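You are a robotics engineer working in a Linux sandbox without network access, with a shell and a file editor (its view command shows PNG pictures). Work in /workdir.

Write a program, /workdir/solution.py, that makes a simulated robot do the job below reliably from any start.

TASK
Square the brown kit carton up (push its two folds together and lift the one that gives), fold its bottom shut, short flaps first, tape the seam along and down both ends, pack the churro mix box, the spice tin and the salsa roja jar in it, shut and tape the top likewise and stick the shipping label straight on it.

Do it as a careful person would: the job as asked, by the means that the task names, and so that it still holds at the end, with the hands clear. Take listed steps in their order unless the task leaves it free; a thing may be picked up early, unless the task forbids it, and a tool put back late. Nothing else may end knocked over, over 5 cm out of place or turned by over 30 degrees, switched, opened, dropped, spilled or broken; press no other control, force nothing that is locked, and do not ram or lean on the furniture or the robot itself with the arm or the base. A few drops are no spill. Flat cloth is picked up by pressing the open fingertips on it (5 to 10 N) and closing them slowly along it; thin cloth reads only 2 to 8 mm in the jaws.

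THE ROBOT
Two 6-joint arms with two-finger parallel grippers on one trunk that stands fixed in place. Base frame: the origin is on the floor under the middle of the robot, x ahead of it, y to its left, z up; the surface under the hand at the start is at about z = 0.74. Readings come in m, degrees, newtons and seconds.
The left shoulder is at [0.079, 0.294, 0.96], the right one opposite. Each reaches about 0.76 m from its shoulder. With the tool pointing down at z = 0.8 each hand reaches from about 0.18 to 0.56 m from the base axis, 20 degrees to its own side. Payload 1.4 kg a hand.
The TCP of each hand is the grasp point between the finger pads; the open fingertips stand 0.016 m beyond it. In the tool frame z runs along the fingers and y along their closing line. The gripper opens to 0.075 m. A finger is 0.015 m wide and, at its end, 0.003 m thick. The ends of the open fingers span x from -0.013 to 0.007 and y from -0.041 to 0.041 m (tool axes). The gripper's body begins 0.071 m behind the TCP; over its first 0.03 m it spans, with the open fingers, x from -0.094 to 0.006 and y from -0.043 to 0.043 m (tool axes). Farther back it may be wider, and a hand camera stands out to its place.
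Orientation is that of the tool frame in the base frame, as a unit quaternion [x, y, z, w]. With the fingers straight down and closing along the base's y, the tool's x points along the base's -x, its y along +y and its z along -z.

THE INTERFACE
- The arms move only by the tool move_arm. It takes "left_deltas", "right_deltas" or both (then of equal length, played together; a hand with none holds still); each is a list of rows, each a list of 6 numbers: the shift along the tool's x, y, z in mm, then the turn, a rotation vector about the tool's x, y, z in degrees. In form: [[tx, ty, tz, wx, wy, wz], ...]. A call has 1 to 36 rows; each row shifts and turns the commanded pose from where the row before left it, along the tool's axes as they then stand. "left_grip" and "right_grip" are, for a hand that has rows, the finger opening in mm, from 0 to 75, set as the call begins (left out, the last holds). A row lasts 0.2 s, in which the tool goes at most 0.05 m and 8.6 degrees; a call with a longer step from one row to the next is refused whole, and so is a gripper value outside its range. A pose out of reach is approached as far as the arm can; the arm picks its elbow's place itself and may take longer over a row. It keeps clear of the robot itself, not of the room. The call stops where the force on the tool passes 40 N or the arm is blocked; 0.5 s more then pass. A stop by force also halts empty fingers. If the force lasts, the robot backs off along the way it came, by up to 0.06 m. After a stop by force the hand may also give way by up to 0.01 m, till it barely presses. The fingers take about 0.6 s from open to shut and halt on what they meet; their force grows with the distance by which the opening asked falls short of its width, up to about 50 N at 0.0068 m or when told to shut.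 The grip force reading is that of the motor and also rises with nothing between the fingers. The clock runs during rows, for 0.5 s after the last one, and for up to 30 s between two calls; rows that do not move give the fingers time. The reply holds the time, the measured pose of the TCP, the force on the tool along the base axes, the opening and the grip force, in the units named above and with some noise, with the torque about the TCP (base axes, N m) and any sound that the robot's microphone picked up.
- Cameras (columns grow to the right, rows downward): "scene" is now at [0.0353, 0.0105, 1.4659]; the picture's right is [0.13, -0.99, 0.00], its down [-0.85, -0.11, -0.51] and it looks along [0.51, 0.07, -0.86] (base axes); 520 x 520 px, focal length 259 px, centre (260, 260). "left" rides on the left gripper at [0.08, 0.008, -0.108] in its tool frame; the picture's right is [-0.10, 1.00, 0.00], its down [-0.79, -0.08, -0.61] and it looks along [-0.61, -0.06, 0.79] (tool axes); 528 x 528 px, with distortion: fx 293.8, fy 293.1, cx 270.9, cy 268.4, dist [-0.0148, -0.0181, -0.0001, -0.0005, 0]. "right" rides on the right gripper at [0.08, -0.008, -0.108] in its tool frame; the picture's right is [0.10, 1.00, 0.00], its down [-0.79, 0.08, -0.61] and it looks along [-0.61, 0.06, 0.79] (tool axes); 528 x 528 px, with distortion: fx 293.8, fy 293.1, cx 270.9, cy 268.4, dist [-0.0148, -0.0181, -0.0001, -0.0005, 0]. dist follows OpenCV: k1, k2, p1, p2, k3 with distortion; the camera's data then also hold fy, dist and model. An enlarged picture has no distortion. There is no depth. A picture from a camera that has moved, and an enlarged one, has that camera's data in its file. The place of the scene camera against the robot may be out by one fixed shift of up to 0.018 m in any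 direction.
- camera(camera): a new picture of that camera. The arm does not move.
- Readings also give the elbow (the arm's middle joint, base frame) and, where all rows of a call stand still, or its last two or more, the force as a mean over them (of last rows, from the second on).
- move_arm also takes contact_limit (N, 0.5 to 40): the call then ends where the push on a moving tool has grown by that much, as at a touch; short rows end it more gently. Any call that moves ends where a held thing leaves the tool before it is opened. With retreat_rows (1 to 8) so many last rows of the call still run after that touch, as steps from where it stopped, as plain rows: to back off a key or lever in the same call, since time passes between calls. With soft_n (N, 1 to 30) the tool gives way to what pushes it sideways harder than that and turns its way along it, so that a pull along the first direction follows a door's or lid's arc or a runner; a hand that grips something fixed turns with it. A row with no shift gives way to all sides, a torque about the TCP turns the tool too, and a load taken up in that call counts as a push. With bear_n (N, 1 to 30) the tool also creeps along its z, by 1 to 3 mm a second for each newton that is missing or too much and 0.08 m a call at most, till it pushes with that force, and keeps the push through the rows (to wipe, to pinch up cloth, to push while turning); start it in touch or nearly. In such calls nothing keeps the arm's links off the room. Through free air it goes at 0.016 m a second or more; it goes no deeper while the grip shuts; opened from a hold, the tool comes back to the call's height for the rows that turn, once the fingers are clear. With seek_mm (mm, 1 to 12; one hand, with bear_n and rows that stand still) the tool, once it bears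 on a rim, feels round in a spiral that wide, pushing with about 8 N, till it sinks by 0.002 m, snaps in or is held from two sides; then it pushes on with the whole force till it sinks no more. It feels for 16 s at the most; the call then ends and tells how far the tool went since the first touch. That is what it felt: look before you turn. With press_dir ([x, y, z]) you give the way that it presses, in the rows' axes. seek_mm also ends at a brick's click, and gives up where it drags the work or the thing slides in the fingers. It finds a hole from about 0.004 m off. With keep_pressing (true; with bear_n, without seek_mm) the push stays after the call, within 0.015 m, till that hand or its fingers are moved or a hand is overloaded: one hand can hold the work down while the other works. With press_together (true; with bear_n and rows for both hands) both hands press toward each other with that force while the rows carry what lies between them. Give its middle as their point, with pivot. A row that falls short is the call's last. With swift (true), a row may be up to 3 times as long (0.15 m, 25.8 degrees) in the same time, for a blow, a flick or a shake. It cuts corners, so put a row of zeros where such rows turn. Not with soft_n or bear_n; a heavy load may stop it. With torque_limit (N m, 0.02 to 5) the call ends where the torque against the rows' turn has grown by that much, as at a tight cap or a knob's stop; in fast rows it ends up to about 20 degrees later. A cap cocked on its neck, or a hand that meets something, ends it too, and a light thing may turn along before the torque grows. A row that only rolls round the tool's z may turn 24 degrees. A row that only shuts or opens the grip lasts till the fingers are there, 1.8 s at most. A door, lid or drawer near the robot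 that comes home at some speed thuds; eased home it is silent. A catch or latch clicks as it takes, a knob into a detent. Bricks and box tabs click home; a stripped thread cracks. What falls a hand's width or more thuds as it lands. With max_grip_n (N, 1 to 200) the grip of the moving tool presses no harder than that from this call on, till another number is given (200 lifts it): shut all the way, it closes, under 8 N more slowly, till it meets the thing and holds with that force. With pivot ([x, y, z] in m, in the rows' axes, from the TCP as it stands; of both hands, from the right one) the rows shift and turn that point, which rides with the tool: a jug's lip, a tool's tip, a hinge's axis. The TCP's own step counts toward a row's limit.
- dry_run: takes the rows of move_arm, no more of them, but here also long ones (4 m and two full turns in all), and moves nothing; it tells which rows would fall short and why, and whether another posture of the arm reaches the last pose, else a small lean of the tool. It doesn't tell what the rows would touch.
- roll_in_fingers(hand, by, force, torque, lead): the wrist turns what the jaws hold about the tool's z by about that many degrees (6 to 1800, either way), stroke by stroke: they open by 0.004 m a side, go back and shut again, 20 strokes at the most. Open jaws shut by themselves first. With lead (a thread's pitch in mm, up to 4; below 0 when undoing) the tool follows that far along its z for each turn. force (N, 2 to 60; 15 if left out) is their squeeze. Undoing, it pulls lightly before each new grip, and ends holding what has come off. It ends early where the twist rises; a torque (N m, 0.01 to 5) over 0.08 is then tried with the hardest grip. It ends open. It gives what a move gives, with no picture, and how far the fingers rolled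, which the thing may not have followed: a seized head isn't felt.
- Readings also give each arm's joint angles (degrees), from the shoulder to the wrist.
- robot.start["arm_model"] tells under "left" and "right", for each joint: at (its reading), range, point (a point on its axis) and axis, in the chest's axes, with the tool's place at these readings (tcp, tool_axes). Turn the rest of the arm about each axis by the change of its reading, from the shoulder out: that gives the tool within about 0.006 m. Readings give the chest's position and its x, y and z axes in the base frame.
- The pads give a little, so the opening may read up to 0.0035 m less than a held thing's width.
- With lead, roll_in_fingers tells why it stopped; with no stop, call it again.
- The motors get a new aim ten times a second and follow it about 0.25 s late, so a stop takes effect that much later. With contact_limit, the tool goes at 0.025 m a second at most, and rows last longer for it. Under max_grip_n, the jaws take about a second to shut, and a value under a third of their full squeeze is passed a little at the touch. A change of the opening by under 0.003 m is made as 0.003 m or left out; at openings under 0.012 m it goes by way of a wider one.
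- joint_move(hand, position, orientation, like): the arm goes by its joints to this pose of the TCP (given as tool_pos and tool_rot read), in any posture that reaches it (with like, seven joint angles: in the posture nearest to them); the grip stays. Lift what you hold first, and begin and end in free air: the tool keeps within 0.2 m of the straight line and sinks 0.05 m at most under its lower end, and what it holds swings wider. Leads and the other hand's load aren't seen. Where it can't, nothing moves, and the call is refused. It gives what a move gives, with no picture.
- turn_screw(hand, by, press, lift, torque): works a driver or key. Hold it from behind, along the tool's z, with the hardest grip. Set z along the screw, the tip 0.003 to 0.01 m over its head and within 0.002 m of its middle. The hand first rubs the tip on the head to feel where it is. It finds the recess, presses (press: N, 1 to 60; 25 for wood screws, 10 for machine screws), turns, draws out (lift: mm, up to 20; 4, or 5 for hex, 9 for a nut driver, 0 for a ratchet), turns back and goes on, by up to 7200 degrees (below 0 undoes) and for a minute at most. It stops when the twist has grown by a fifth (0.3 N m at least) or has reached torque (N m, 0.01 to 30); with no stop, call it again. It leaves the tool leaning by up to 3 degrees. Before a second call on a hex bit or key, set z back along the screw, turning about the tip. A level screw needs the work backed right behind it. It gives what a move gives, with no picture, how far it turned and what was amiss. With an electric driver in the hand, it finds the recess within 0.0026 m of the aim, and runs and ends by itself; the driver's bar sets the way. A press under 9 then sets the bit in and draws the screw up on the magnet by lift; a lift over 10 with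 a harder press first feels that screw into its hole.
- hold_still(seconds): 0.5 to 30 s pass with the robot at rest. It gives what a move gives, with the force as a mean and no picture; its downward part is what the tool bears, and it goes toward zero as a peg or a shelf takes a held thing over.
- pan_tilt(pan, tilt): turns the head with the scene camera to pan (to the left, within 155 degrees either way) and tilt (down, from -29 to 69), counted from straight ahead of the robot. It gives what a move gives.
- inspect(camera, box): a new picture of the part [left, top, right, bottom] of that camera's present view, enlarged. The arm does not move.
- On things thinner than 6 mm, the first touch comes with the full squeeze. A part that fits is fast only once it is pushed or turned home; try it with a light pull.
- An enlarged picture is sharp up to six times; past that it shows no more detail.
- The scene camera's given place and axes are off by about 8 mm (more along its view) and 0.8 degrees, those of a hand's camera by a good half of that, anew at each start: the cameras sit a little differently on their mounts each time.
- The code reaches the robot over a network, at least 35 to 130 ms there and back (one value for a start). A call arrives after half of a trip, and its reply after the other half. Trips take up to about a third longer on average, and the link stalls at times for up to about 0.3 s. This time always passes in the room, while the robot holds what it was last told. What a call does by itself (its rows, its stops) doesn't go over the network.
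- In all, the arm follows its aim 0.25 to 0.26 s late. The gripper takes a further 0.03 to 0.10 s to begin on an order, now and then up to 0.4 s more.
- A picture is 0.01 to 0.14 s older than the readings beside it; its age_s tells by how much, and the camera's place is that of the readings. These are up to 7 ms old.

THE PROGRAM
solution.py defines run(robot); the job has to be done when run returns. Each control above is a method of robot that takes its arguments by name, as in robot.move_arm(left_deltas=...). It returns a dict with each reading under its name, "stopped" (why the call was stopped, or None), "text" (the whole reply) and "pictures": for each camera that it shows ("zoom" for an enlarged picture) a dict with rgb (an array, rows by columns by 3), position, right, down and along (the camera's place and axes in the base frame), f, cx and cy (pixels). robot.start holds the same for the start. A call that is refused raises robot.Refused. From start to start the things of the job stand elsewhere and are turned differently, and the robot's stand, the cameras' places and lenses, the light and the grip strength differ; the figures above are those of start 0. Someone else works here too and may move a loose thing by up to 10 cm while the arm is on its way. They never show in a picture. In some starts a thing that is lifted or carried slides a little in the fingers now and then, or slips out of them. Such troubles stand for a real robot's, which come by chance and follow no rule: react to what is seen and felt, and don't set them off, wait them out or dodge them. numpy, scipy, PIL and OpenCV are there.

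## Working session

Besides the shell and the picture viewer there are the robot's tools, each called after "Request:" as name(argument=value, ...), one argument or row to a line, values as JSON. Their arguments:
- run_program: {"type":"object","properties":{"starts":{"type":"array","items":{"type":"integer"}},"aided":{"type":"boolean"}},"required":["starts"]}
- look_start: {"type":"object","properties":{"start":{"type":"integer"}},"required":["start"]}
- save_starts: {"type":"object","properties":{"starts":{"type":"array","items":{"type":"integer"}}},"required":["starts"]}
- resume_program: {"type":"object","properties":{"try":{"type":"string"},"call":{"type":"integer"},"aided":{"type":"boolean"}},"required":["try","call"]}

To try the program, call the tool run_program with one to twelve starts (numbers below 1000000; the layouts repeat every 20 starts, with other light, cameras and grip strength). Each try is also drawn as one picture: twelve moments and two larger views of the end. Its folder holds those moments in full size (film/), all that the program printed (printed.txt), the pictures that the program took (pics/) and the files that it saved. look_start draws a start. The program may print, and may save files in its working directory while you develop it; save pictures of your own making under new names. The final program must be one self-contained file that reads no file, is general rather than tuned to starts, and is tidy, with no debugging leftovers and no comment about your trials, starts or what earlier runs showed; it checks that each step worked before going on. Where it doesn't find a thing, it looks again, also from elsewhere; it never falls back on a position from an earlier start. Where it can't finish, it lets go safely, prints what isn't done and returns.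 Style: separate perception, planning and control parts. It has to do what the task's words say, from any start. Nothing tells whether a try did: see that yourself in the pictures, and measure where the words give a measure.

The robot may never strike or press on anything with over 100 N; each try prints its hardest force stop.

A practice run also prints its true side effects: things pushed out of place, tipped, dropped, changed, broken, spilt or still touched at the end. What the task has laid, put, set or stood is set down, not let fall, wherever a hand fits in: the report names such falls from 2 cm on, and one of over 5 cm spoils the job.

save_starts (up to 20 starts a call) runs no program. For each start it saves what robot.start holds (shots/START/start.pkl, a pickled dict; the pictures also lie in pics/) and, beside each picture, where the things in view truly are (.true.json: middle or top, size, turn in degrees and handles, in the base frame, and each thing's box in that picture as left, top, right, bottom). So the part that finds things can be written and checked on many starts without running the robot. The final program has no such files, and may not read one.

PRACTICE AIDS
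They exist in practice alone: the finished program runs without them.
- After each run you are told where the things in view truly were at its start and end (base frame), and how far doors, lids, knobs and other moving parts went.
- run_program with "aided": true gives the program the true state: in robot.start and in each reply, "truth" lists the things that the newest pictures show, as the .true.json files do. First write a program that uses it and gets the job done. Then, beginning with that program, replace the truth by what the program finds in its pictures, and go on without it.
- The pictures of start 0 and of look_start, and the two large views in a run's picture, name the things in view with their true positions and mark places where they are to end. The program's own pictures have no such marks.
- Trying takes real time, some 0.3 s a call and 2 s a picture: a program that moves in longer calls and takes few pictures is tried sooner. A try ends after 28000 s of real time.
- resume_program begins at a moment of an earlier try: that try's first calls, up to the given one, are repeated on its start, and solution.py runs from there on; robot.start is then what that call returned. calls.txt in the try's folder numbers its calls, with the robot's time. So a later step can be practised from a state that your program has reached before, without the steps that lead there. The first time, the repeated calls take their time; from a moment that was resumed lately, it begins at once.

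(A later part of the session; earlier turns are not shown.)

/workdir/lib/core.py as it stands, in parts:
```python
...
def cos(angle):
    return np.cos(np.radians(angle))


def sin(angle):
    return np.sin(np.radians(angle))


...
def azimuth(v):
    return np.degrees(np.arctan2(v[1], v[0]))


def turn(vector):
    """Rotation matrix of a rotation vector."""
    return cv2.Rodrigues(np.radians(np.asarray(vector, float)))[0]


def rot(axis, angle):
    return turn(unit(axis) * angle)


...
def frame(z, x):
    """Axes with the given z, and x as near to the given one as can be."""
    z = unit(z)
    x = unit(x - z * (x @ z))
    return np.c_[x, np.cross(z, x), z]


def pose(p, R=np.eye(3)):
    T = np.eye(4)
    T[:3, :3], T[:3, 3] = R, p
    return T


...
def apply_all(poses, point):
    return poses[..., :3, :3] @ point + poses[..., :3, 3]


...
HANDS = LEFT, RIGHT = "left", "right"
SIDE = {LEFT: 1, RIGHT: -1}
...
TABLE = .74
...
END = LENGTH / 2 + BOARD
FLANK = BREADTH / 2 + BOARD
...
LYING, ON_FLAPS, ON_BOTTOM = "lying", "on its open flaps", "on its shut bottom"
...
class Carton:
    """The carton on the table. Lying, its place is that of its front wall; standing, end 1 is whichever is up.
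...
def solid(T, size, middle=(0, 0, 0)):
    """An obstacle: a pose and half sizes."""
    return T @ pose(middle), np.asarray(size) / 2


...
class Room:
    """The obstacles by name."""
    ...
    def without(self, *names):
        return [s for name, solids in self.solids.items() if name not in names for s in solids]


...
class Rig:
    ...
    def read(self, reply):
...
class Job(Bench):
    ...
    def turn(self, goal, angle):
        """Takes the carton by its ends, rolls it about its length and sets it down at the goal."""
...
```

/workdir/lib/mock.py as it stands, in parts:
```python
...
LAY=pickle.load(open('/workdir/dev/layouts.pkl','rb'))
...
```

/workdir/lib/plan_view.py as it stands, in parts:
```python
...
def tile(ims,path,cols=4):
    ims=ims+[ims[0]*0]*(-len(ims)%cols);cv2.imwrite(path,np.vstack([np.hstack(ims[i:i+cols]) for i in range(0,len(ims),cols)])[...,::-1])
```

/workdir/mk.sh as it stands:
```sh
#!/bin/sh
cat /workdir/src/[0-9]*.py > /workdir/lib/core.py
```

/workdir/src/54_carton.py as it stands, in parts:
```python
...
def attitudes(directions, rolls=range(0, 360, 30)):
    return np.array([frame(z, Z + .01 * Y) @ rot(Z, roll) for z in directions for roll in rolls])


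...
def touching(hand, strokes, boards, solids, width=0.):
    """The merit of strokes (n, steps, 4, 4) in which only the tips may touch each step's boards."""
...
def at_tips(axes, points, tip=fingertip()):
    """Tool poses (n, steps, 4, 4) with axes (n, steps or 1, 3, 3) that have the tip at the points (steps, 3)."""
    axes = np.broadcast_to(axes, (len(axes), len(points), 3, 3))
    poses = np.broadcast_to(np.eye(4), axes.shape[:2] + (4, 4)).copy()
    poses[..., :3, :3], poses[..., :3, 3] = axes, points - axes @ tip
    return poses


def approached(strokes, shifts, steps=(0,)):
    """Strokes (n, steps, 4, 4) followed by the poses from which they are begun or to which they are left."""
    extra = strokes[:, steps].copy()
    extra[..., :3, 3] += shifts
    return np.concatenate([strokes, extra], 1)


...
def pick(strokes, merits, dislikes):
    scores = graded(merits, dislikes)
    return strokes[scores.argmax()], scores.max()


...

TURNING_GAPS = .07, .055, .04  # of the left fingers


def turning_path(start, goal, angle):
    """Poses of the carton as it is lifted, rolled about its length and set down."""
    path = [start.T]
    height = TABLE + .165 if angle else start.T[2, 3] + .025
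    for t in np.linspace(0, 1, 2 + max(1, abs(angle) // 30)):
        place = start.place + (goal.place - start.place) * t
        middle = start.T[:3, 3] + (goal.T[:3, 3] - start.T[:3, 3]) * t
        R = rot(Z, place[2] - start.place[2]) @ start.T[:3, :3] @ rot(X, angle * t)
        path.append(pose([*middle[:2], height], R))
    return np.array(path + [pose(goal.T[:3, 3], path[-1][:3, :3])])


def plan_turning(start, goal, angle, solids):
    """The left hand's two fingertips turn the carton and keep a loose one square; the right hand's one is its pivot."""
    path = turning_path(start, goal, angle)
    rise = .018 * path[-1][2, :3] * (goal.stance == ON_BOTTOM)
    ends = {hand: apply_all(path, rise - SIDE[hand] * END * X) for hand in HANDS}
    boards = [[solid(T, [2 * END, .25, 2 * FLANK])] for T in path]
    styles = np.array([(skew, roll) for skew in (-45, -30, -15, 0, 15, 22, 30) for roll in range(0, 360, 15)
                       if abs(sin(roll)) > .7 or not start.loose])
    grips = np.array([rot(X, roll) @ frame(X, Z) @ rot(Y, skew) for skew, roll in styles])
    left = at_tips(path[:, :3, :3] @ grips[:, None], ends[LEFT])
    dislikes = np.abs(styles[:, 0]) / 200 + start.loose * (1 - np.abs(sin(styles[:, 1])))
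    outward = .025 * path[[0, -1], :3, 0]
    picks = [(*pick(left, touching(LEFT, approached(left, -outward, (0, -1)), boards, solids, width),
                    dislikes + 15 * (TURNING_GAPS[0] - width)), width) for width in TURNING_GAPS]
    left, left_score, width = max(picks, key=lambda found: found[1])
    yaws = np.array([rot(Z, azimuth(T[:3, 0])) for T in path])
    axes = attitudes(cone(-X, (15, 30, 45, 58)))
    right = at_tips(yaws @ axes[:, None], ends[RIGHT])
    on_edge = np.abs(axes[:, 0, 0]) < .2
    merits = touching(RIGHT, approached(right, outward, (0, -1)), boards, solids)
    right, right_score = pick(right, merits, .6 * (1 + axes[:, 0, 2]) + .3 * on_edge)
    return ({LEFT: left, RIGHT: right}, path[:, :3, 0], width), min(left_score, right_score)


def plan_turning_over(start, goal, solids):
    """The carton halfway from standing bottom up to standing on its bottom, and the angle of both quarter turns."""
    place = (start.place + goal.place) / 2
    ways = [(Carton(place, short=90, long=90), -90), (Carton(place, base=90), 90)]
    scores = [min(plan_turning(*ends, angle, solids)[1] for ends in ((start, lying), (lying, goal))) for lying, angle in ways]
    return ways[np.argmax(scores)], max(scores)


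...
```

```bash
cd /workdir; cat src/10_arm.py src/50_room.py | grep -v '^$'; grep -n "^def \|^class " src/00_geometry.py src/52_handling.py src/30_vision.py src/35_find.py src/56_packing.py
```

```text
# ======================================================================================
# The arms: kinematics and shape
# ======================================================================================
HANDS = LEFT, RIGHT = "left", "right"
SIDE = {LEFT: 1, RIGHT: -1}
OTHER = {LEFT: RIGHT, RIGHT: LEFT}
LIMITS = np.array([[-148, 173], [-88, 118], [2, 175], [-88, 88], [2, 178], [-118, 118.]])
STIFFNESS = np.array([80, 80, 80, 10, 10, 10.])  # of the joints, N m / rad
UPPER_ARM, FOREARM, FOREARM_RISE, WRIST, HAND, HAND_OFFSET = .264, .245, .06, .074, .1663, .044
OPEN = .075
def chain(hand, q):
    """Tool pose, joint places and joint axes for joint angles of shape (..., 6)."""
    s = SIDE[hand]
    q1, q2, q3, q4, q5, q6 = np.moveaxis(np.radians(q), -1, 0)[..., None]
    out = np.cos(q1) * X - s * np.sin(q1) * Y
    across = np.cos(q1) * Y + s * np.sin(q1) * X
    base = np.array([.06, .3 * s, .96]) + 0 * out
    shoulder = base + .02 * out
    elbow = shoulder + UPPER_ARM * (np.sin(q2) * out + np.cos(q2) * Z)
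    c, d = np.sin(q2 + q3), -np.cos(q2 + q3)
    cuff = elbow + FOREARM * (c * out - d * Z) + FOREARM_RISE * (d * out + c * Z)
    c, d = np.sin(q2 + q3 + q4), -np.cos(q2 + q3 + q4)
    ahead, under = c * out - d * Z, -d * out - c * Z
    wrist = cuff + WRIST * ahead
    z = ahead * np.sin(q5) - s * across * np.cos(q5)
    x = under * np.cos(q6) - s * np.cross(z, under) * np.sin(q6)
    T = np.zeros(out.shape[:-1] + (4, 4))
    T[..., :3, :] = np.stack([x, np.cross(z, x), z, wrist + HAND * z + HAND_OFFSET * x], -1)
    T[..., 3, 3] = 1
    places = np.stack([base, shoulder, elbow, cuff, wrist, wrist], -2)
    axes = np.stack([-s * Z + 0 * out, across, across, across, -s * under, -s * z], -2)
    return T, places, axes
def forward(hand, q):
    return chain(hand, q)[0]
def inverse(hand, T):
    """Joint angles for tool poses (..., 4, 4) and their margin to the limits (negative: out of reach)."""
    s = SIDE[hand]
    T = np.asarray(T)
    x, z = T[..., :3, 0], T[..., :3, 2]
    w = T[..., :3, 3] - HAND * z - HAND_OFFSET * x - [.06, .3 * s, .96]
    out = unit(w * [1, 1, 0])
    across = np.cross(Z, out)
    pitch = np.arctan2(-z[..., 2], (z * out).sum(-1))
    pitch = np.where(pitch < -1.75, pitch + 2 * np.pi, pitch)
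    r = (w * out).sum(-1) - .02 - WRIST * np.cos(pitch)
    h = w[..., 2] + WRIST * np.sin(pitch)
    a, b, d = UPPER_ARM, np.hypot(FOREARM, FOREARM_RISE), np.hypot(r, h)
    bend = np.arccos(np.clip((d * d - a * a - b * b) / (2 * a * b), -1, 1))
    q2 = np.arctan2(r, h) - np.arctan2(b * np.sin(bend), a + b * np.cos(bend))
    q3 = bend + np.arctan2(FOREARM_RISE, FOREARM)
    under = -np.sin(pitch)[..., None] * out - np.cos(pitch)[..., None] * Z
    q = np.degrees(np.stack([
        -s * np.arctan2(out[..., 1], out[..., 0]), q2, q3, pitch - q2 - q3 + np.pi / 2,
        np.pi / 2 + s * np.arcsin(np.clip((z * across).sum(-1), -1, 1)),
        -s * np.arctan2((x * np.cross(z, under)).sum(-1), (x * under).sum(-1))], -1))
    margin = np.minimum(q - LIMITS[:, 0], LIMITS[:, 1] - q).min(-1)
    return q, np.minimum(margin, np.degrees(bend) - 12 - 1000 * np.maximum(d - a - b, 0))
def jacobian(hand, q, local):
    """How a point of the tool moves with the joints (3 x 6, per radian)."""
    T, places, axes = chain(hand, q)
    return np.cross(axes, apply(T, local) - places).T
def give(hand, q, local, force):
    """The angles by which the soft joints yield when a point of the tool exerts a force."""
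    return np.degrees(jacobian(hand, q, local).T @ force / STIFFNESS)
def compliance(hand, q, local):
    """How far a point of the tool gives way to a force (3 x 3, m / N)."""
    J = jacobian(hand, q, local)
    return J / STIFFNESS @ J.T
def fingertip(width=0., finger=0):
    """The end of one finger (1 or -1), or the middle between both (0), in the tool frame."""
    return np.array([-.002, finger * (width / 2 + .0015), .016])
def finger_edges(width):
    """Points along the edges of both fingers, in the tool frame."""
    return np.array([(x, f * (width / 2 + y), .016 - back) for back in np.arange(0, .066, .002) for f in (-1, 1)
                     for x in (.005, -.008 - 1.3 * back) for y in (0, .003 + .3 * back)])
def hand_balls(width):
    """The hand as balls (x, y, z, radius) in the tool frame."""
    slices = [(.013, .003, (.002, -.005)), (.002, .005, (0, -.01, -.021)),
              (-.012, .007, (-.002, -.014, -.026, -.037)), (-.028, .0105, (-.005, -.022, -.039, -.055)),
              (-.048, .015, (-.01, -.033, -.056, -.079))]
    balls = [(x, f * (width / 2 + r - .001), z, r) for z, r, xs in slices for x in xs for f in (-1, 1)]
    balls += [(x, y, -.085, .021) for x in (-.075, -.044, -.013) for y in (-.024, .024)]
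    balls += [(-.044, 0, z, .035) for z in (-.12, -.145, -.17)]
    return np.array(balls + [(.08, 0, -.115, .019)] + [(x, 0, -.12, .011) for x in (.01, .031, .052)])
def arm_balls(hand, q, tool_balls):
    """Middles (..., n, 3) and radii (n) of the balls of an arm and of what rides on its tool."""
    T, places, axes = chain(hand, q)
    riding = np.einsum("...ij,nj->...ni", T[..., :3, :3], tool_balls[:, :3]) + T[..., None, :3, 3]
    links = [(1, t) for t in (0, .25, .5, .75)] + [(2, t) for t in (0, .2, .4, .6, .8)] + [(3, 0), (3, .5)]
    fixed = np.stack([places[..., k, :] * (1 - t) + places[..., k + 1, :] * t for k, t in links], -2)
    motor = np.stack([places[..., 4, :] + SIDE[hand] * out * axes[..., 4, :] for out in (.04, .072)], -2)
    return np.concatenate([riding, fixed, motor], -2), np.r_[tool_balls[:, 3], [.05] * 9, .042, .04, .038, .038]
# ======================================================================================
# Planning: clearance and routes
# ======================================================================================
NO_BALLS = np.zeros((0, 4))
PEDESTAL = [(pose([0, 0, .9]), np.array([.06, .06, .6])), (pose([.03, .01, 1.5]), np.array([.09, .12, .09]))]
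class Aim:
    """A tool pose, with the force that a point of the tool is to exert there."""
    def __init__(self, T, force=(0, 0, 0), at=fingertip()):
        self.T, self.force, self.at = T, np.array(force, float), at
    def toward(self, other, t):
        return Aim(between(self.T, other.T, t), self.force * (1 - t) + other.force * t, other.at)
def solid(T, size, middle=(0, 0, 0)):
    """An obstacle: a pose and half sizes."""
    return T @ pose(middle), np.asarray(size) / 2
def sheets(faces):
    """Obstacles for boards with these faces."""
    solids = []
    for a, b, c, d in faces:
        axes = frame(np.cross(b - a, d - a), b - a)
        solids.append(solid(pose((a + c) / 2, axes), [np.linalg.norm(b - a), np.linalg.norm(d - a), BOARD]))
    return solids
UNKNOWN = [solid(pose([.7, -.1, TABLE]), [1.1, 2.2, .16]), solid(pose([.9, -.2, TABLE]), [.5, 1., .62])]
def leaflet_solids(place):
    foot = planar(*place, TABLE) @ pose([0, 0, 0], rot(X, -LEAFLET_LEAN))
    return [solid(foot, [LEAFLET_SIZE[0], .06, LEAFLET_SIZE[1]], [0, .03, LEAFLET_SIZE[1] / 2])]
def thing_solids(name, T):
    if name == GUN:
        return [solid(T, [.12, .022, .034]), solid(T, [.1, .1, .058], ROLL), solid(T, [.075, .06, .058], [.21, -.02, 0]),
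                solid(T, [.07, .05, .01], [.06, .02, -.024])]
    if name == LABEL:
        return [solid(T, LABEL_SIZE + [0, 0, .004])]
    return [solid(T, GOODS[name])]
def thing_balls(name, T):
    """A thing as balls, in the frame in which it has the pose T."""
    if name == GUN:
        balls = [(x, 0, 0, .017) for x in (-.045, -.015, .015, .045)]
        balls += [(*(ROLL + .03 * heading(a)), .028) for a in range(0, 360, 45)]
        balls += [(*(p + z * Z), .012) for p in (ROLLER, (.215, -.01, 0), (.195, -.02, 0)) for z in (-.017, 0, .017)]
    else:
        size = LABEL_SIZE + .004 if name == LABEL else GOODS[name]
        radius = size.min() / 2
        balls = [(*((size / 2 - radius) * [x, y, 0]), radius) for x in (-1, 0, 1) for y in (-1, 0, 1)]
    balls = np.array(balls)
    return np.c_[apply(T, balls[:, :3]), balls[:, 3]]
def clearance(middles, radii, solids):
    """The least distance between balls (..., n, 3) and obstacles."""
    least = np.full(middles.shape[:-2], 1.)
    for T, half in solids:
        over = np.abs((middles - T[:3, 3]) @ T[:3, :3]) - half
        distance = np.sqrt((np.maximum(over, 0) ** 2).sum(-1)) + np.minimum(over.max(-1), 0)
        least = np.minimum(least, (distance - radii).min(-1))
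    return least
def apart(first, second):
    """The least distance between two sets of balls."""
    (a, a_radii), (b, b_radii) = first, second
    square = (a * a).sum(-1)[..., :, None] + (b * b).sum(-1)[..., None, :] - 2 * a @ np.swapaxes(b, -1, -2)
    return (np.sqrt(np.maximum(square, 0)) - a_radii[:, None] - b_radii).min((-1, -2))
class Room:
    """The obstacles by name."""
    def __init__(self):
        self.solids = {"table": [solid(pose([.7, -.1, TABLE - .058]), [1.1, 2.2, .1])], "robot": PEDESTAL}
    def without(self, *names):
        return [s for name, solids in self.solids.items() if name not in names for s in solids]
def ease(hand, poses, balls, solids):
    """For tool poses (..., 4, 4): the joints' margin and the clearance of the arm."""
    q, margin = inverse(hand, poses)
    clear = np.full(margin.shape, -1.)
    if (margin > 0).any():
        clear[margin > 0] = clearance(*arm_balls(hand, q[margin > 0], balls), solids)
    return margin, clear
def merit(hand, strokes, balls, solids, enough=.02):
    """For strokes (n, steps, 4, 4): positive where all steps are in reach and clear, 1 where they amply are."""
    strokes = np.asarray(strokes)
    result = np.minimum((inverse(hand, strokes)[1].min(-1) - 3) / 12, 1)
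    for part in np.array_split(np.flatnonzero(result > 0), 1 + len(result) * strokes.shape[1] // 2000):
        if len(part):
            result[part] = np.minimum(result[part], ease(hand, strokes[part], balls, solids)[1].min(-1) / enough)
    return result
def joint_line(hand, a, b, step=.02):
    """Joint angles from a to b, so close that no part of the arm jumps farther than the step."""
    travel = np.radians(np.abs(b - a)) @ [.5, .5, .4, .28, .22, .14]
    return np.linspace(a, b, 2 + int(travel / step))
def find_route(hand, start, goal, balls, solids, other):
    """Joint waypoints from start to goal that keep clear of the obstacles and of the other arm's balls."""
    def room(q):
        own = arm_balls(hand, q, balls)
        return np.minimum(clearance(*own, solids), apart(own, other) - .01)
    ends = np.array([start, goal])
    end_room, end_tools = room(ends), forward(hand, ends)
    def passable(q):
        away = np.linalg.norm(forward(hand, q)[:, None, :3, 3] - end_tools[:, :3, 3], axis=-1)
        return room(q) >= np.minimum((end_room - .003 + .15 * away).min(1), .025)
    if passable(joint_line(hand, start, goal)).all():
        return [start, goal]
    random = np.random.default_rng(0)
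    near = [shifted(backed(T, back), up * Z) for T in end_tools for back in (0, .05, .1) for up in (0, .05, .11, .2)]
    q, margin = inverse(hand, np.array(near))
    nodes = np.vstack([ends, q[margin > 1], rest_angles(hand)])
    blocked = set()
    for count in (30, 80, 150):
        mixes = start + (goal - start) * random.uniform(-.1, 1.1, (count, 6)) + random.normal(0, 1, (count, 6)) * [15, 20, 20, 25, 20, 20]
        mixes = np.clip(mixes, LIMITS[:, 0] + 3, LIMITS[:, 1] - 3)
        mixes = mixes[np.abs(inverse(hand, forward(hand, mixes))[0] - mixes).max(1) < .1]
        nodes = np.vstack([nodes, mixes[passable(mixes)]])
        cost = np.linalg.norm((nodes[:, None] - nodes) * [1.5, 1.5, 1.2, .8, .7, .5], axis=-1) + 15
        queue, done = [(cost[0, 1], 0., [0])], set()
        for _ in range(400):
            if not queue:
                break
            _, length, path = heapq.heappop(queue)
            last, leg = path[-1], tuple(path[-2:])
            if last in done or leg in blocked:
                continue
            if len(leg) == 2 and not passable(joint_line(hand, *nodes[list(leg)])).all():
                blocked.add(leg)
                continue
            if last == 1:
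                return list(nodes[path])
            done.add(last)
            for k in set(range(len(nodes))) - done:
                heapq.heappush(queue, (length + cost[last, k] + cost[k, 1] * (k != 1), length + cost[last, k], path + [k]))
    raise Failure(f"no clear way for the {hand} arm")
def rest_pose(hand):
    """Where a hand waits, out of the way and of the cameras' sight."""
    out = heading(55 * SIDE[hand])
    return pose([.06, .3 * SIDE[hand], 1.03] + .27 * out, frame(-Z + .15 * out, -out))
def rest_angles(hand):
    return inverse(hand, rest_pose(hand))[0]
src/00_geometry.py:21:class Failure(Exception):
src/00_geometry.py:25:def unit(v):
src/00_geometry.py:30:def cos(angle):
src/00_geometry.py:34:def sin(angle):
src/00_geometry.py:38:def wrap(angle, period=360):
src/00_geometry.py:42:def heading(angle):
src/00_geometry.py:46:def azimuth(v):
src/00_geometry.py:50:def turn(vector):
src/00_geometry.py:55:def rot(axis, angle):
src/00_geometry.py:59:def rotation_vector(R):
src/00_geometry.py:63:def frame(z, x):
src/00_geometry.py:70:def pose(p, R=np.eye(3)):
src/00_geometry.py:76:def planar(x, y, yaw, z):
src/00_geometry.py:80:def inv(T):
src/00_geometry.py:84:def apply(T, points):
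src/00_geometry.py:88:def shifted(T, d):
src/00_geometry.py:92:def backed(T, distance):
src/00_geometry.py:97:def about(point, axis, angle):
src/00_geometry.py:102:def placed(R, local, point):
src/00_geometry.py:107:def between(A, B, t):
src/00_geometry.py:112:def gap(A, B):
src/00_geometry.py:117:def apply_all(poses, point):
src/52_handling.py:13:def look_poses(hand, target, solids, count, distances=(.32, .45)):
src/52_handling.py:30:def gun_grasp(side, lean, roll=0):
src/52_handling.py:35:def grasps(name):
src/52_handling.py:48:def handling(hand, poses, grips, solids):
src/52_handling.py:55:def plan_transfer(name, start, goals, costs, solids, hands=HANDS):
src/52_handling.py:74:def balls_at(name, poses):
src/52_handling.py:79:def free_places(name, near, table, solids, swept, reach=.4):
src/52_handling.py:92:class Swept:
src/30_vision.py:7:def ramp(value, zero, one):
src/30_vision.py:11:def sample(image, uv):
src/30_vision.py:19:def closed(paint):
src/30_vision.py:24:def rounded(paint):
src/30_vision.py:32:def picture_pose(picture):
src/30_vision.py:36:class View:
src/30_vision.py:117:def nearest_hits(origin, targets, faces):
src/30_vision.py:127:def surface_points(faces):
src/30_vision.py:138:class Edges:
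src/30_vision.py:210:def fit_edges(views, model, colour, start, spread, reaches=(.012, .007, .004)):
src/30_vision.py:225:def coverage(probes, colour, places):
src/30_vision.py:238:def all_over(views, faces):
src/30_vision.py:244:def around_outline(view, faces, place, depths):
src/30_vision.py:258:def search_place(probes, colour, start, spread, rounds=5, count=250):
src/30_vision.py:273:def colour_map(views, colour, height):
src/30_vision.py:279:def peaks(plan, size, count):
src/35_find.py:11:def thing_faces(name, place):
src/35_find.py:15:def flat_carton_faces(place):
src/35_find.py:19:def fit_thing(views, name, guess, spread):
src/35_find.py:27:def find_thing(views, name, allowed):
src/35_find.py:43:def find_hub(view, gun):
src/35_find.py:57:def play(carton):
src/35_find.py:66:def fit_carton(views, guess, spread):
src/35_find.py:85:def find_flat_carton(views):
src/35_find.py:91:def find_table(views):
src/35_find.py:100:def find_leaflet(views, behind):
src/35_find.py:111:def on_table(table):
src/35_find.py:116:def whereabouts(name, carton, table):
src/56_packing.py:15:def improve(score, values, low, high, rounds=5, count=30):
src/56_packing.py:27:def symmetries(name):
src/56_packing.py:31:def in_carton(carton, name, values, height):
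src/56_packing.py:39:def resting_in(name, T):
src/56_packing.py:44:def packing_room(carton, name, poses, grips, beside):
src/56_packing.py:56:def plan_packing_grasps(carton, name, beside):
src/56_packing.py:68:def packing_picks(name, poses, grips, rooms, solids):
src/56_packing.py:75:def plan_packing_way(carton, name, grip, beside):
src/56_packing.py:94:def plan_label(label, carton, solids):
```

```bash
cd /workdir; cat lib/harness.py | grep -v '^$' | head -150; cat dev/full.py; cat dev/y3.py; cat lib/rooms.py
```

```text
"""dev harness: logging, checkpoints for resume"""
import os,re,sys,time,pickle,contextlib,traceback,glob
import numpy as np, cv2
from core import *
np.set_printoptions(precision=3,suppress=True,linewidth=200)
class Spy:
    def __init__(s,robot,n=0): s.r=robot;s.start=robot.start;s.Refused=robot.Refused;s.n=n;s.truth={};s.clock=0;s.see(robot.start)
    def see(s,rep):
        s.clock=rep.get('clock',s.clock)
        t=rep.get('truth') or []
        if isinstance(t,dict): t=t.get('things',[])
        for x in t: s.truth[x['name']]=x
    def __getattr__(s,name):
        f=getattr(s.r,name)
        def call(**k):
            try: rep=f(**k)
            finally: s.n+=1
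            s.see(rep)
            if rep.get('stopped'): print('  !stopped',name,rep['stopped'])
            return rep
        return call
SPY=None;DRY=False
def start_no():
    m=re.search(r'start(\d+)',os.getcwd());return int(m.group(1)) if m else -1
def say(*a): print(f'[{SPY.n} {SPY.clock:.0f}s]',*a)
def save(job,tag):
    r=job.rig.robot;job.rig.robot=None
    pickle.dump((job,SPY.n,SPY.truth),open(f'ck_{tag}.pkl','wb'));job.rig.robot=r
def load(path):
    job,SPY.n,SPY.truth=pickle.load(open(path,'rb'));job.rig.robot=SPY
    if not hasattr(job,'packed'): job.packed={}
    if DRY:
        m=SPY.r;m.job=job;Bench.belief=lambda b:b.carton and b.carton.faces();rig=job.rig;m.T={h:rig.tool(h) for h in HANDS};m.th.update(job.poses);m.w=dict(rig.widths)
        for h,l in rig.loads.items(): m.held[h]=l and (l.name,l.T)
        rig.calibration=Calibration();rig.commanded=dict(m.T);rig.read(m.reply());rig.scene=m.start['pictures']['scene']
    elif 'left_tool_pos' in SPY.start: job.rig.read(SPY.start)
    return job
def snap(job,p,r=.2,tag=''):
    v=job.rig.view('scene',CORNERS*r*[1,1,.5]+p);cv2.imwrite(f'snap_{SPY.n:03d}{tag}.png',v.rgb[...,::-1]);return v
def tr(name,*keys):
    t=SPY.truth.get(name)
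    return t and [t.get(k) for k in keys or ('centre','yaw','tilt')]
def flaps(end):
    return [SPY.truth.get(f'brown kit carton {w} {end} flap',{}).get('now') for w in WALLS]
def corner():
    for k,t in SPY.truth.items():
        if 'left wall' in k: return t['now']
        if 'back wall' in k: return 180-t['now']
def main(robot,body):
    global SPY
    SPY=Spy(robot)
    with open('log.txt','w',buffering=1) as f, contextlib.redirect_stdout(f):
        try: body(SPY)
        except Exception: traceback.print_exc(limit=-4,file=f)
        say('end')
TRACE=None
def n0(v): return '['+' '.join('%.0f'%x if x is not None else '-' for x in v)+']'
def trace(job):
    """logs every move to trace.txt"""
    global TRACE,JOB
    JOB=job;keep_views()
    TRACE=open('trace.txt','a',buffering=1);send=Rig.send
    def logged(rig,commands,*a,**k):
        names=[f.name for f in traceback.extract_stack()[:-1] if f.name not in('send','logged','main','run','<module>')][-3:]
        try: send(rig,commands,*a,**k)
        finally:
            G=job.carton.ground[:3,:3] if job.carton else np.eye(3);t=''
            for h in commands:
                A=rig.aims[h];t+=f" {h[0].upper()} lag{n0((apply(rig.tool(h),A.at)-apply(A.T,A.at))@G*1e3)} F{n0(np.array(rig.reply[h+'_contact_force'])@G)} w{rig.widths[h]*1e3:.0f}"
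            c=tr('brown kit carton');end='top' if job.carton and job.carton.stance==ON_BOTTOM else 'bottom'
            snd=' '.join(re.findall(r'[^.\n]*(?:heard|ound:|microphone)[^.\n]*',rig.reply['text']))
            if c: t+=f" | {n0(np.array(c[0])*1e3)} {c[1]:.0f} {c[2]} c{corner() or 0:.0f} {n0(flaps(end))}"
            print(f"{SPY.n} {SPY.clock:.0f}s {'/'.join(names)}{t} {snd} {rig.reply['stopped'] or ''}",file=TRACE)
    Rig.send=logged
def hsnap(job,hand,tag='h'): cv2.imwrite(f'snap_{SPY.n+1:03d}{tag}.png',job.rig.view(hand).rgb[...,::-1])
def true_carton(job):
    t=tr('brown kit carton')
    if not t: return job.carton
    c=job.carton;yaw=c.place[2]+wrap(t[1]-c.place[2],180);p=np.array(t[0])[:2]
    n=heading(yaw+90)[:2];p=p+.077*n*np.sign((c.place[:2]-p)@n);return c.but(place=(p[0],p[1],yaw))
def true_gun(job):
    """corrects the load pose by the truth (gun not flat)"""
    rig=job.rig;g=SPY.truth['red tape gun'];T=rig.tool(RIGHT)@rig.loads[RIGHT].T;h,c=apply(inv(T),[g['handles'][0],g['centre']])
    a=unit([.094,.017,0]);b=unit(c-h);ax=np.cross(a,b);D=pose(h,turn(np.degrees(ax)));say('gun error',n0(h*1e3),n0(np.degrees(ax)));rig.loads[RIGHT].T=rig.loads[RIGHT].T@D
def look_at(hand,target,facing,solids,other,dist=(.45,.65)):
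    r=np.random.default_rng(0);S=unit(r.normal(0,1,(20000,3)));S=S[(S@facing<-.25)&(S[:,2]<-.1)&(S[:,0]<.35)]
    P=np.array([placed(frame(s,unit(r.normal(0,1,3)))@frame(unit([-.7,0,.79]),X).T,EYE,target-r.uniform(*dist)*s) for s in S]);m=merit(hand,P[:,None],hand_balls(OPEN),solids,.03);P,S=P[m>.5],S[m>.5]
    d=apart(arm_balls(hand,inverse(hand,P)[0],hand_balls(OPEN)),other);k=np.argmax(np.minimum(d,.05)*20-.5*np.abs(S@facing+.65));say('look',S[k],d[k]);return P[k]
def hzoom(job,hand,p,r):
    rig=job.rig
    if not hasattr(rig,'hv') or hand not in rig.hv: rig.hv={hand:rig.view(hand)}
    v=rig.hv[hand];v.readings=dict(rig.readings);v.T=rig.calibration.camera_pose(v);uv=v.project(np.array([p]))[0];d=np.linalg.norm(p-v.T[:3,3]);k=int(293*r/d);uv=np.clip(uv,k,527-k)
    pic=rig.robot.inspect(camera=hand,box=[int(uv[0]-k),int(uv[1]-k),int(uv[0]+k),int(uv[1]+k)])['pictures']['zoom'];cv2.imwrite(f'snap_{SPY.n:03d}h.png',pic['rgb'][...,::-1])
def watch(job):
    """logs the roller's steps"""
    for name in ('bear','glide','sight'):
        def wrapd(r,*a,f=getattr(Roller,name),name=name,**k):
            out=f(r,*a,**k);rig=r.rig;c=r.carton;G=rig.tool(RIGHT)@rig.loads[RIGHT].T;g=SPY.truth.get('red tape gun');t=''
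            if g:
                tc=true_carton(job);h,m=np.array(g['handles'][0]),np.array(g['centre']);d=m-apply(G,[.094,.017,0]);t=n0(apply(inv(tc.lid),apply(G,ROLLER)+d+(d-(h-G[:3,3]))*1.4)*1e3)+' box'+n0((tc.place-c.place)*[1e3,1e3,1])
            say(name,np.round(a[-1] if name=='glide' else a,3),out,'at',n0(apply(inv(c.lid),apply(G,ROLLER)+r.error)*1e3),'true',t,'F',n0(rig.exerted(RIGHT)@c.lid[:3,:3]),'e',n0(r.error@c.lid[:3,:3]*1e3));return out
        setattr(Roller,name,wrapd)
def ends(job):
    rig=job.rig;c=job.carton
    for h in HANDS:
        rig.travel({h:look_at(h,apply(c.lid,[-END*SIDE[h],0,-.02]),-SIDE[h]*c.lid[:3,0],job.room.without(),rig.body(OTHER[h]),(.25,.4))},{h:OPEN});hsnap(job,h,h[0]);job.rest(h)
    snap(job,c.lid[:3,3])
def keep_views():
    """saves each view with its pose and the truth, for offline vision work"""
    view=Rig.view
    def logged(rig,*a,**k):
        v=view(rig,*a,**k)
        if not DRY: pickle.dump((dict(camera=v.camera,T=v.T,K=v.K,dist=v.dist,mount=v.mount,readings=v.readings,clear=v.clear.astype(bool),png=cv2.imencode('.png',v.rgb)[1]),SPY.truth,
            [f.name for f in traceback.extract_stack()[:-1]][-4:],JOB and (JOB.carton,JOB.poses)),open(f'view_{SPY.n:03d}.pkl','wb'))
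        return v
    Rig.view=logged
JOB=None
def get_view(path):
    d,truth,names,state=pickle.load(open(path,'rb'));K=d['K']
    v=View(d['camera'],dict(rgb=cv2.imdecode(d['png'],1),f=K[0,0],fy=K[1,1],cx=K[0,2],cy=K[1,2],dist=d['dist']),d['T'])
    v.clear=d['clear'].astype(np.float32);v.mount=d['mount'];v.readings=d['readings'];v.truth=truth;v.names=names;v.state=state;return v
TN={BOX:BOX,TIN:TIN,JAR:JAR,GUN:'red tape gun',LABEL:'shipping label'}
def true_place(job):
    """true place of the carton in the program's convention, and its tilt"""
    t=tr('brown kit carton')
    if not t: return None
    if t[0][2]<.76: return np.array([*t[0][:2],t[1]])
    if job.carton.stance==LYING: return np.array([*t[0][:2],job.carton.place[2]+wrap(t[1]-job.carton.place[2],180)])
    return true_carton(job).place
def spy_on(job):
    """logs failures, sightings and picks"""
    def wrap_(cls,name,after):
        f=getattr(cls,name)
        def g(s,*a,**k):
            out=f(s,*a,**k);after(s,out,*a);return out
        setattr(cls,name,g)
    def sighted(b,out,*a):
        c,fit=out;t=true_place(b);who=[f.name for f in traceback.extract_stack()[:-2] if f.name not in('g','attempt','see_carton','main','body','run','<module>','h')][-2:]
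        say(' see','/'.join(who),'%.2f'%fit,c.stance[:9],n0(c.place*[1e3,1e3,1]),'c%.0f'%c.corner,n0([*c.short,*c.long]),'err',t is not None and n0((c.place-t)*[1e3,1e3,1]),'c%.0f'%(corner() or 0),n0(flaps('top' if c.stance==ON_BOTTOM else 'bottom')))
        if 'expect_carton' in who and not DRY:
            for h in HANDS: b.rig.view(h)
    def confirmed(b,out,name,*a):
        t=SPY.truth.get(TN[name]);p=place_of(b.poses[name]) if name in b.poses else np.zeros(3)
        say(' confirm',name[:5],out,n0(p*[1e3,1e3,1]),t and n0([*((p[:2]-(t['handles'][0] if name==GUN else t['centre'])[:2])*1e3),wrap(p[2]-t['yaw'],180)*(name!=JAR)]))
    wrap_(Bench,'sight_carton',sighted);wrap_(Bench,'confirm',confirmed);wrap_(Bench,'find',lambda b,o,n,*a:confirmed(b,'found',n))
    init=Failure.__init__
    def failed(e,*a):
        init(e,*a);who=[f.name for f in traceback.extract_stack()[:-1] if f.name not in('g','attempt','main','body','run','<module>','send','logged')][-4:]
        if who[-1]!='find_route': say('FAIL','/'.join(who),str(a[0])[:110])
    Failure.__init__=failed
def body(robot): whole(robot)
def body(robot):
    b=load('/workdir/runs/035_start16/ck_1.pkl');rig=b.rig;c=b.carton;G=c.ground[:3,:3];S=b.room.without('carton');boards=[[solid(c.T,[2*END,.25,2*FLANK])]]
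    mid={h:apply(c.T,[-SIDE[h]*END,0,0]) for h in HANDS}
    st=[(sk,r) for sk in (-14,-10,10,14) for r in (90,270,75,105,255,285)];A=np.array([G@rot(X,r)@frame(X,Z)@rot(Y,sk) for sk,r in st]);P=at_tips(A[:,None],mid[LEFT][None]);m=touching(LEFT,P,boards,S,.07)
    k=np.argmax(np.minimum(m,.5)+np.abs(A[:,2,1]));L=P[k][0];say('left',st[k],m[k],(L[:3,:3].T@G[:,0]),inverse(LEFT,L)[0])
    rig.travel({LEFT:shifted(L,-.02*G[:,0])},{LEFT:.07})
    for ax,ay,w in ((20,0,0),(25,0,0),(-12,0,0),(-17,0,0),(0,18,0),(0,25,0),(0,25,.03),(14,14,0),(-12,14,0)):
        A=[]
        for sy in (-1,1):
            n=unit([np.tan(np.radians(ax)),sy*np.tan(np.radians(ay)),1]);A+=[G@rot(X,r)@frame(-X,Z)@frame(n,X).T for r in range(0,360,10)]
        A=np.array(A);P=at_tips(A[:,None],mid[RIGHT][None]);m=touching(RIGHT,P,boards,S,w);k=m.argmax();T=P[k,0]
        if m[k]<=0: say(ax,ay,'infeasible');continue
        T=shifted(T,w/2*sin(ay)*G[:,0])
        rig.travel({RIGHT:shifted(T,.02*G[:,0])},{RIGHT:w});rig.stroke({RIGHT:[T,Aim(T,-10*G[:,0])],LEFT:[L,Aim(L,10*G[:,0])]},speed=.06)
        out=f'{ax} {ay} {w} q5 {inverse(RIGHT,T)[0][4]:.0f}'
        for s in (0,.025):
            rig.stroke({RIGHT:[Aim(shifted(T,-s*Z),-10*G[:,0])]},speed=.08);out+=f" | lag{n0(rig.lag(RIGHT)@G*1e3)} F{n0(np.array(rig.reply['right_contact_force'])@G)} c{corner():.0f}"
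        say(out)
        T=shifted(T,-.015*Z);rig.stroke({RIGHT:[T,shifted(T,.02*G[:,0])],LEFT:[L,shifted(L,-.01*G[:,0])]})
import sys;sys.path.insert(0,'/workdir/lib')
from mock import *
np.set_printoptions(precision=2,suppress=True,linewidth=200)
def room_of(l):
    r=Room();r.solids[LEAFLET]=leaflet_solids(l['leaflet']);T=resting(LABEL,*l['things'][LABEL]);r.solids['feeder']=[solid(T,FEEDER_SIZE,FEEDER_MIDDLE)];r.solids[LABEL]=thing_solids(LABEL,T);return r
if __name__=='__main__':
  for s in (5,8,11,2,0):
    l=LAY[s];c=Carton(l['carton'],corner=FLAT);r=room_of(l)
    for h,sts in ((LEFT,[(10,0),(10,20),(20,30),(30,30)]),(RIGHT,[(0,0),(0,-30),(16,-10)])):
      for st in sts:
        P=squaring_strokes(c,dict.fromkeys(HANDS,st))[h];q,m=inverse(h,P);cl=clearance(*arm_balls(h,q,hand_balls(0)),r.without())
        print(s,h,st,m.round(),(cl*1e3).round(),q[m.argmin()].round())
```

```bash
cd /workdir
sed -n 55,90p src/35_find.py; sed -n 1,12p src/52_handling.py; sed -n 76,126p src/52_handling.py; python - <<'E'
import sys;sys.path.insert(0,'lib')
from rooms import *
for k,l in (LAY.items() if hasattr(LAY,'items') else enumerate(LAY)): print(k,np.round(l['carton'],2),np.round(l['table'],2),'lab',np.round(l['things'][LABEL],2),'gun',np.round(l['things'][GUN],2))
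E
```

```text
def play(carton):
    """The angles of the carton that may differ from what is believed, and by about how much."""
    if carton.corner == FLAT:
        return {}
    if carton.stance == LYING or carton.long.min() > 45:
        return dict(corner=7 if carton.loose else 1.5)
    return dict(corner=4 if carton.loose else 1.5, short=10 if carton.short.min() > 30 else 2, long=2)


def fit_carton(views, guess, spread):
    """The carton near a guess and how well it fits."""
    free = play(guess)
    sizes = [np.size(getattr(guess, name)) for name in free]

    def model(values):
        parts = np.split(values[3:], np.cumsum(sizes)[:-1])
        return guess.but(place=values[:3], **{name: part.squeeze()[()] for name, part in zip(free, parts)})

    values = np.concatenate([guess.place] + [np.ravel(getattr(guess, name)) for name in free])
    stages = [((.012, .03, .06), spread)] if spread[0] > .03 else []
    for depths, spread in stages + [((.004, .01, .02), np.minimum(spread, (.025, .025, 10)))]:
        probes = [around_outline(view, model(values).faces(), values[:3], depths) for view in views]
        values[:3], covered = search_place(probes, "card", values[:3], spread, 4, 300)
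    values, share, count = fit_edges(views, lambda v: model(v).faces(), "card", values,
                                     np.r_[.01, .01, 4, np.repeat(list(free.values()), sizes)], (.009, .006, .004))
    return model(values), share * min(1, count / 60) * ramp(covered, .55, .7)


def find_flat_carton(views):
    plan = colour_map(views, "card", TABLE + .01) * (GRID[..., 1] < .2)
    fits = [fit_carton(views, Carton((x, y + .075, -90), corner=FLAT), (.08, .08, 50)) for x, y in peaks(plan, .25, 2)]
    return max(fits, key=lambda found: found[1], default=(None, 0))




# ======================================================================================
# Planning: looking, picking and placing
# ======================================================================================

EYE, SIGHT = np.array([.08, 0, -.108]), unit([-.27, 0, 1])  # the hand camera and its freest line of sight
APPROACH = .07
WEIGHTS = {BOX: 1.4, TIN: .7, JAR: 1.4, GUN: 4.5, LABEL: 0}
SQUEEZES = {BOX: 12, TIN: 12, JAR: 15, GUN: 200}


    return balls[:, :3] @ np.swapaxes(poses[..., :3, :3], -1, -2) + poses[..., None, :3, 3], balls[:, 3]


def free_places(name, near, table, solids, swept, reach=.4):
    """Poses on the table at which a thing is clear of the obstacles and of all that will pass."""
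    front, left, right = table
    step, yaws = {GUN: (.04, range(0, 360, 15)), JAR: (.015, [0])}.get(name, (.02, range(0, 360, 30)))
    poses = np.array([resting(name, x, y, yaw) for x in np.arange(front + .04, .68, step) for y in np.arange(left - .04, right, -step)
                      if np.hypot(x - near[0], y - near[1]) < reach for yaw in yaws])
    middles, radii = balls_at(name, poses)
    keep = ((middles[..., :2] - radii[:, None] > [front + .01, right + .01]) & (middles[..., 1:2] + radii[:, None] < left - .01)).all((1, 2))
    keep[keep] = swept.distance(middles[keep], radii) > .012
    keep[keep] = clearance(middles[keep], radii, solids) > .015
    return poses[keep]


class Swept:
    """What will pass over the table: the arms on their strokes (hand, poses, opening), and the carton."""

    def __init__(self, strokes=(), cartons=()):
        self.strokes, self.cartons = list(strokes), list(cartons)

    def __add__(self, other):
        return Swept(self.strokes + other.strokes, self.cartons + other.cartons)

    @staticmethod
    def cells(points):
        return np.round((points[..., :2] - GRID[0, 0, :2]) / GRID_STEP).astype(int)

    def arms(self, wider=0.):
        return [arm_balls(hand, inverse(hand, np.array(poses))[0], hand_balls(width + wider)) for hand, poses, width in self.strokes]

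    def distance(self, middles, radii):
        """How far a thing of these balls (..., n, 3) lies from all that passes lower than its top."""
        top, free = (middles[..., 2] + radii).max(initial=TABLE) + .01, np.ones(GRID.shape[:2], np.uint8)
        for passing, sizes in self.arms(.03):
            sections = sizes ** 2 - np.maximum(passing[..., 2] - top, 0) ** 2
            for (i, j), section in zip(self.cells(passing[sections > 0]), sections[sections > 0]):
                cv2.circle(free, (int(j), int(i)), int(np.sqrt(section) / GRID_STEP + .5), 0, -1)
        for carton in self.cartons:
            cv2.fillConvexPoly(free, cv2.convexHull(self.cells(carton.faces().reshape(-1, 3))[:, ::-1].astype(np.int32)), 0)
        cells = np.clip(self.cells(middles), 0, np.array(free.shape) - 1)
        return (cv2.distanceTransform(free, cv2.DIST_L2, 5)[cells[..., 0], cells[..., 1]] * GRID_STEP - radii).min(-1)

    def room(self, name, poses):
        """The distance of a thing at each of these poses (..., 4, 4)."""
        return self.distance(*balls_at(name, poses))

    def hits(self, name, T):
        return (Swept(cartons=self.cartons).room(name, T) < .004
                or any(clearance(*balls, thing_solids(name, T)).min() < .003 for balls in self.arms()))
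0 [  0.37  -0.08 -73.  ] [ 0.22  0.53 -0.7 ] lab [  0.58   0.18 -97.  ] gun [ 0.34 -0.42  0.  ]
1 [  0.5   -0.14 -88.  ] [ 0.25  0.43 -0.83] lab [  0.62   0.09 -77.  ] gun [ 0.49 -0.62 16.  ]
2 [  0.5   -0.18 -90.  ] [ 0.33  0.38 -0.87] lab [  0.62   0.08 -90.  ] gun [ 0.44 -0.62 10.  ]
3 [  0.38  -0.14 -61.  ] [ 0.21  0.35 -0.85] lab [  0.54   0.08 -70.  ] gun [  0.37  -0.6  -14.  ]
4 [  0.34  -0.08 -74.  ] [ 0.23  0.51 -0.68] lab [  0.58   0.19 -97.  ] gun [ 0.37 -0.53 24.  ]
5 [  0.52  -0.22 -65.  ] [ 0.37  0.29 -0.96] lab [  0.71   0.   -63.  ] gun [ 0.56 -0.72 -1.15]
6 [  0.5   -0.17 -98.  ] [ 0.36  0.36 -0.87] lab [  0.68   0.08 -95.  ] gun [ 0.52 -0.7  34.  ]
7 [  0.43  -0.08 -72.  ] [ 0.29  0.45 -0.78] lab [   0.63    0.14 -116.  ] gun [ 0.41 -0.5  20.  ]
8 [  0.51  -0.25 -91.  ] [ 0.27  0.27 -0.98] lab [  0.6   -0.05 -89.  ] gun [ 0.38 -0.63  0.  ]
9 [  0.5   -0.21 -73.  ] [ 0.27  0.37 -0.87] lab [  0.63   0.05 -93.  ] gun [ 0.39 -0.68 22.  ]
10 [  0.32  -0.1  -77.  ] [ 0.2   0.46 -0.77] lab [   0.5     0.18 -124.  ] gun [  0.36  -0.47 -13.  ]
11 [   0.52   -0.2  -106.  ] [ 0.31  0.29 -0.94] lab [  0.65   0.03 -74.  ] gun [ 0.46 -0.59  3.  ]
```

```bash
cd /workdir; python - <<'E'
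import re
p='src/54_carton.py';s=open(p).read()
a=s.index("TURNING_GAPS = ");b=s.index("def plan_turning_over(")
new='''TURNING_GAPS = .07, .055, .04  # of the left fingers
PAD_SLANTS = [(0, 0)] + [(r * cos(a), r * sin(a)) for r in (7, 14) for a in range(0, 360, 45)]  # at which a fingertip's rubber meets a board
BARE_SLANTS = [(r * cos(a), r * sin(a)) for r in (28, 42, 55) for a in range(0, 360, 45)]


def slanted(normal, slants, rolls=range(0, 360, 20)):
    """Tool axes that lean from a board's inward normal by these angles toward the tool's x and y, and how far they lean."""
    leans = np.array([turn([y, -x, 0]) for x, y in slants])
    return (attitudes([normal], rolls)[:, None] @ leans).reshape(-1, 3, 3), np.tile(np.linalg.norm(slants, axis=1), len(rolls))


def turning_path(start, goal, angle):
    """Poses of the carton as it is lifted, rolled about its length and set down; without a roll it slides."""
    path = [start.T]
    height = TABLE + .165 if angle else start.T[2, 3] + .003
    for t in np.linspace(0, 1, 2 + max(1, abs(angle) // 30)):
        place = start.place + (goal.place - start.place) * t
        middle = start.T[:3, 3] + (goal.T[:3, 3] - start.T[:3, 3]) * t
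        R = rot(Z, place[2] - start.place[2]) @ start.T[:3, :3] @ rot(X, angle * t)
        path.append(pose([*middle[:2], height], R))
    return np.array(path + [pose(goal.T[:3, 3], path[-1][:3, :3])])


def plan_turning(start, goal, angle, solids):
    """The left hand's two fingertips turn the carton and keep a loose one square; the right hand's one is its pivot."""
    path = turning_path(start, goal, angle)
    ends = {hand: apply_all(path, -SIDE[hand] * END * X) for hand in HANDS}
    boards = [[solid(T, [2 * END, .25, 2 * FLANK])] for T in path]
    sliding = not angle and not start.loose
    skews = [-14, -10, -5, 0, 6, 12] + [-45, -30, 28] * sliding
    styles = np.array([(skew, roll) for skew in skews for roll in range(0, 360, 15) if abs(sin(roll)) > .7 or not start.loose])
    grips = np.array([rot(X, roll) @ frame(X, Z) @ rot(Y, skew) for skew, roll in styles])
    left = at_tips(path[:, :3, :3] @ grips[:, None], ends[LEFT])
    dislikes = np.abs(styles[:, 0]) / 60 + start.loose * (1 - np.abs(sin(styles[:, 1])))
    outward = .025 * path[[0, -1], :3, 0]
    picks = [(*pick(left, touching(LEFT, approached(left, -outward, (0, -1)), boards, solids, width),
                    dislikes + 15 * (TURNING_GAPS[0] - width)), width) for width in TURNING_GAPS]
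    left, left_score, width = max(picks, key=lambda found: found[1])
    yaws = np.array([rot(Z, azimuth(T[:3, 0])) for T in path])
    axes, leans = slanted(-X, PAD_SLANTS + BARE_SLANTS * sliding)
    right = at_tips(yaws @ axes[:, None], ends[RIGHT])
    right, right_score = pick(right, touching(RIGHT, approached(right, outward, (0, -1)), boards, solids), leans / 60)
    return ({LEFT: left, RIGHT: right}, path[:, :3, 0], width), min(left_score, right_score)


'''
s=s[:a]+new+s[b:];open(p,'w').write(s)
E
./mk.sh; cat > dev/m1.py <<'E'
import sys;sys.path.insert(0,'/workdir/lib')
from rooms import *
import time
S=Room().without();mode=sys.argv[1]
def sc(x,y,d):
    p=(x,y,-90+azimuth([x-.06,y,0])+d)
    if mode=='up': a,b,g=Carton(p),Carton(p,ON_FLAPS),-90
    if mode in('h+','h-'): a,b,g=Carton(p,ON_FLAPS,short=90,long=90),Carton(p,ON_BOTTOM),180 if mode=='h+' else -180
    return plan_turning(a,b,g,S)[1]
ds=range(-12,19,5);print(mode,list(ds));t=time.time()
for x in (.36,.41,.46,.51):
    print(x,' | '.join(' '.join('%2d'%(10*v) if v>-9 else ' .' for v in [sc(x,y,d) for d in ds]) for y in (-.16,-.1,-.04,.02)))
print(time.time()-t)
E
python dev/m1.py up & python dev/m1.py h+; wait; python dev/m1.py h-
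```

```text
up [-12, -7, -2, 3, 8, 13, 18]
0.36  .  .  .  1  4  1 -1 |  .  . -1  2 -1 -2  . |  .  .  0  0  .  .  . |  . -4 -2 -4  .  .  .
0.41  .  .  .  2  3  1  0 |  .  .  0  3  1 -1 -2 |  .  .  0  1 -2  .  . |  .  .  0  0  .  .  .
0.46  .  .  .  2  3  1  . |  .  .  .  4  1  1  . |  .  .  0  4  0 -1  . |  .  .  0  1 -1  .  .
0.51  .  .  . -3  4 -2  . |  .  .  .  4  3  0  . |  .  .  0  4  1  0  . |  .  .  0  4  0  .  .
4.3219451904296875
h+ [-12, -7, -2, 3, 8, 13, 18]
0.36  .  .  .  .  .  .  . |  .  .  .  .  .  .  . |  .  .  .  .  .  .  . |  .  .  .  .  .  .  .
0.41  .  .  .  .  .  .  . |  .  .  .  .  .  .  . |  .  .  .  .  .  .  . |  .  .  .  .  .  .  .
0.46  .  .  .  .  .  0  . |  .  .  .  .  .  .  . |  .  .  .  .  .  .  . |  .  .  .  .  .  .  .
0.51  .  .  .  .  . -2  . |  .  .  .  .  .  .  . |  .  .  .  .  .  .  . |  .  .  .  .  .  .  .
5.203690767288208
h- [-12, -7, -2, 3, 8, 13, 18]
0.36  .  .  .  .  .  .  . |  .  .  .  .  .  .  . |  .  .  .  .  .  .  . |  .  .  .  .  .  .  .
0.41  .  .  .  .  . -1  . |  .  .  .  .  .  .  . |  .  .  .  .  .  .  . |  .  .  .  .  .  .  .
0.46  .  .  .  .  .  0  . |  .  .  .  .  .  .  . |  .  .  .  .  .  .  . |  .  .  .  .  .  .  .
0.51  .  .  .  .  . -2  . |  .  .  .  .  .  0  . |  .  .  .  .  .  .  . |  .  .  .  .  .  .  .
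4.835317373275757
```

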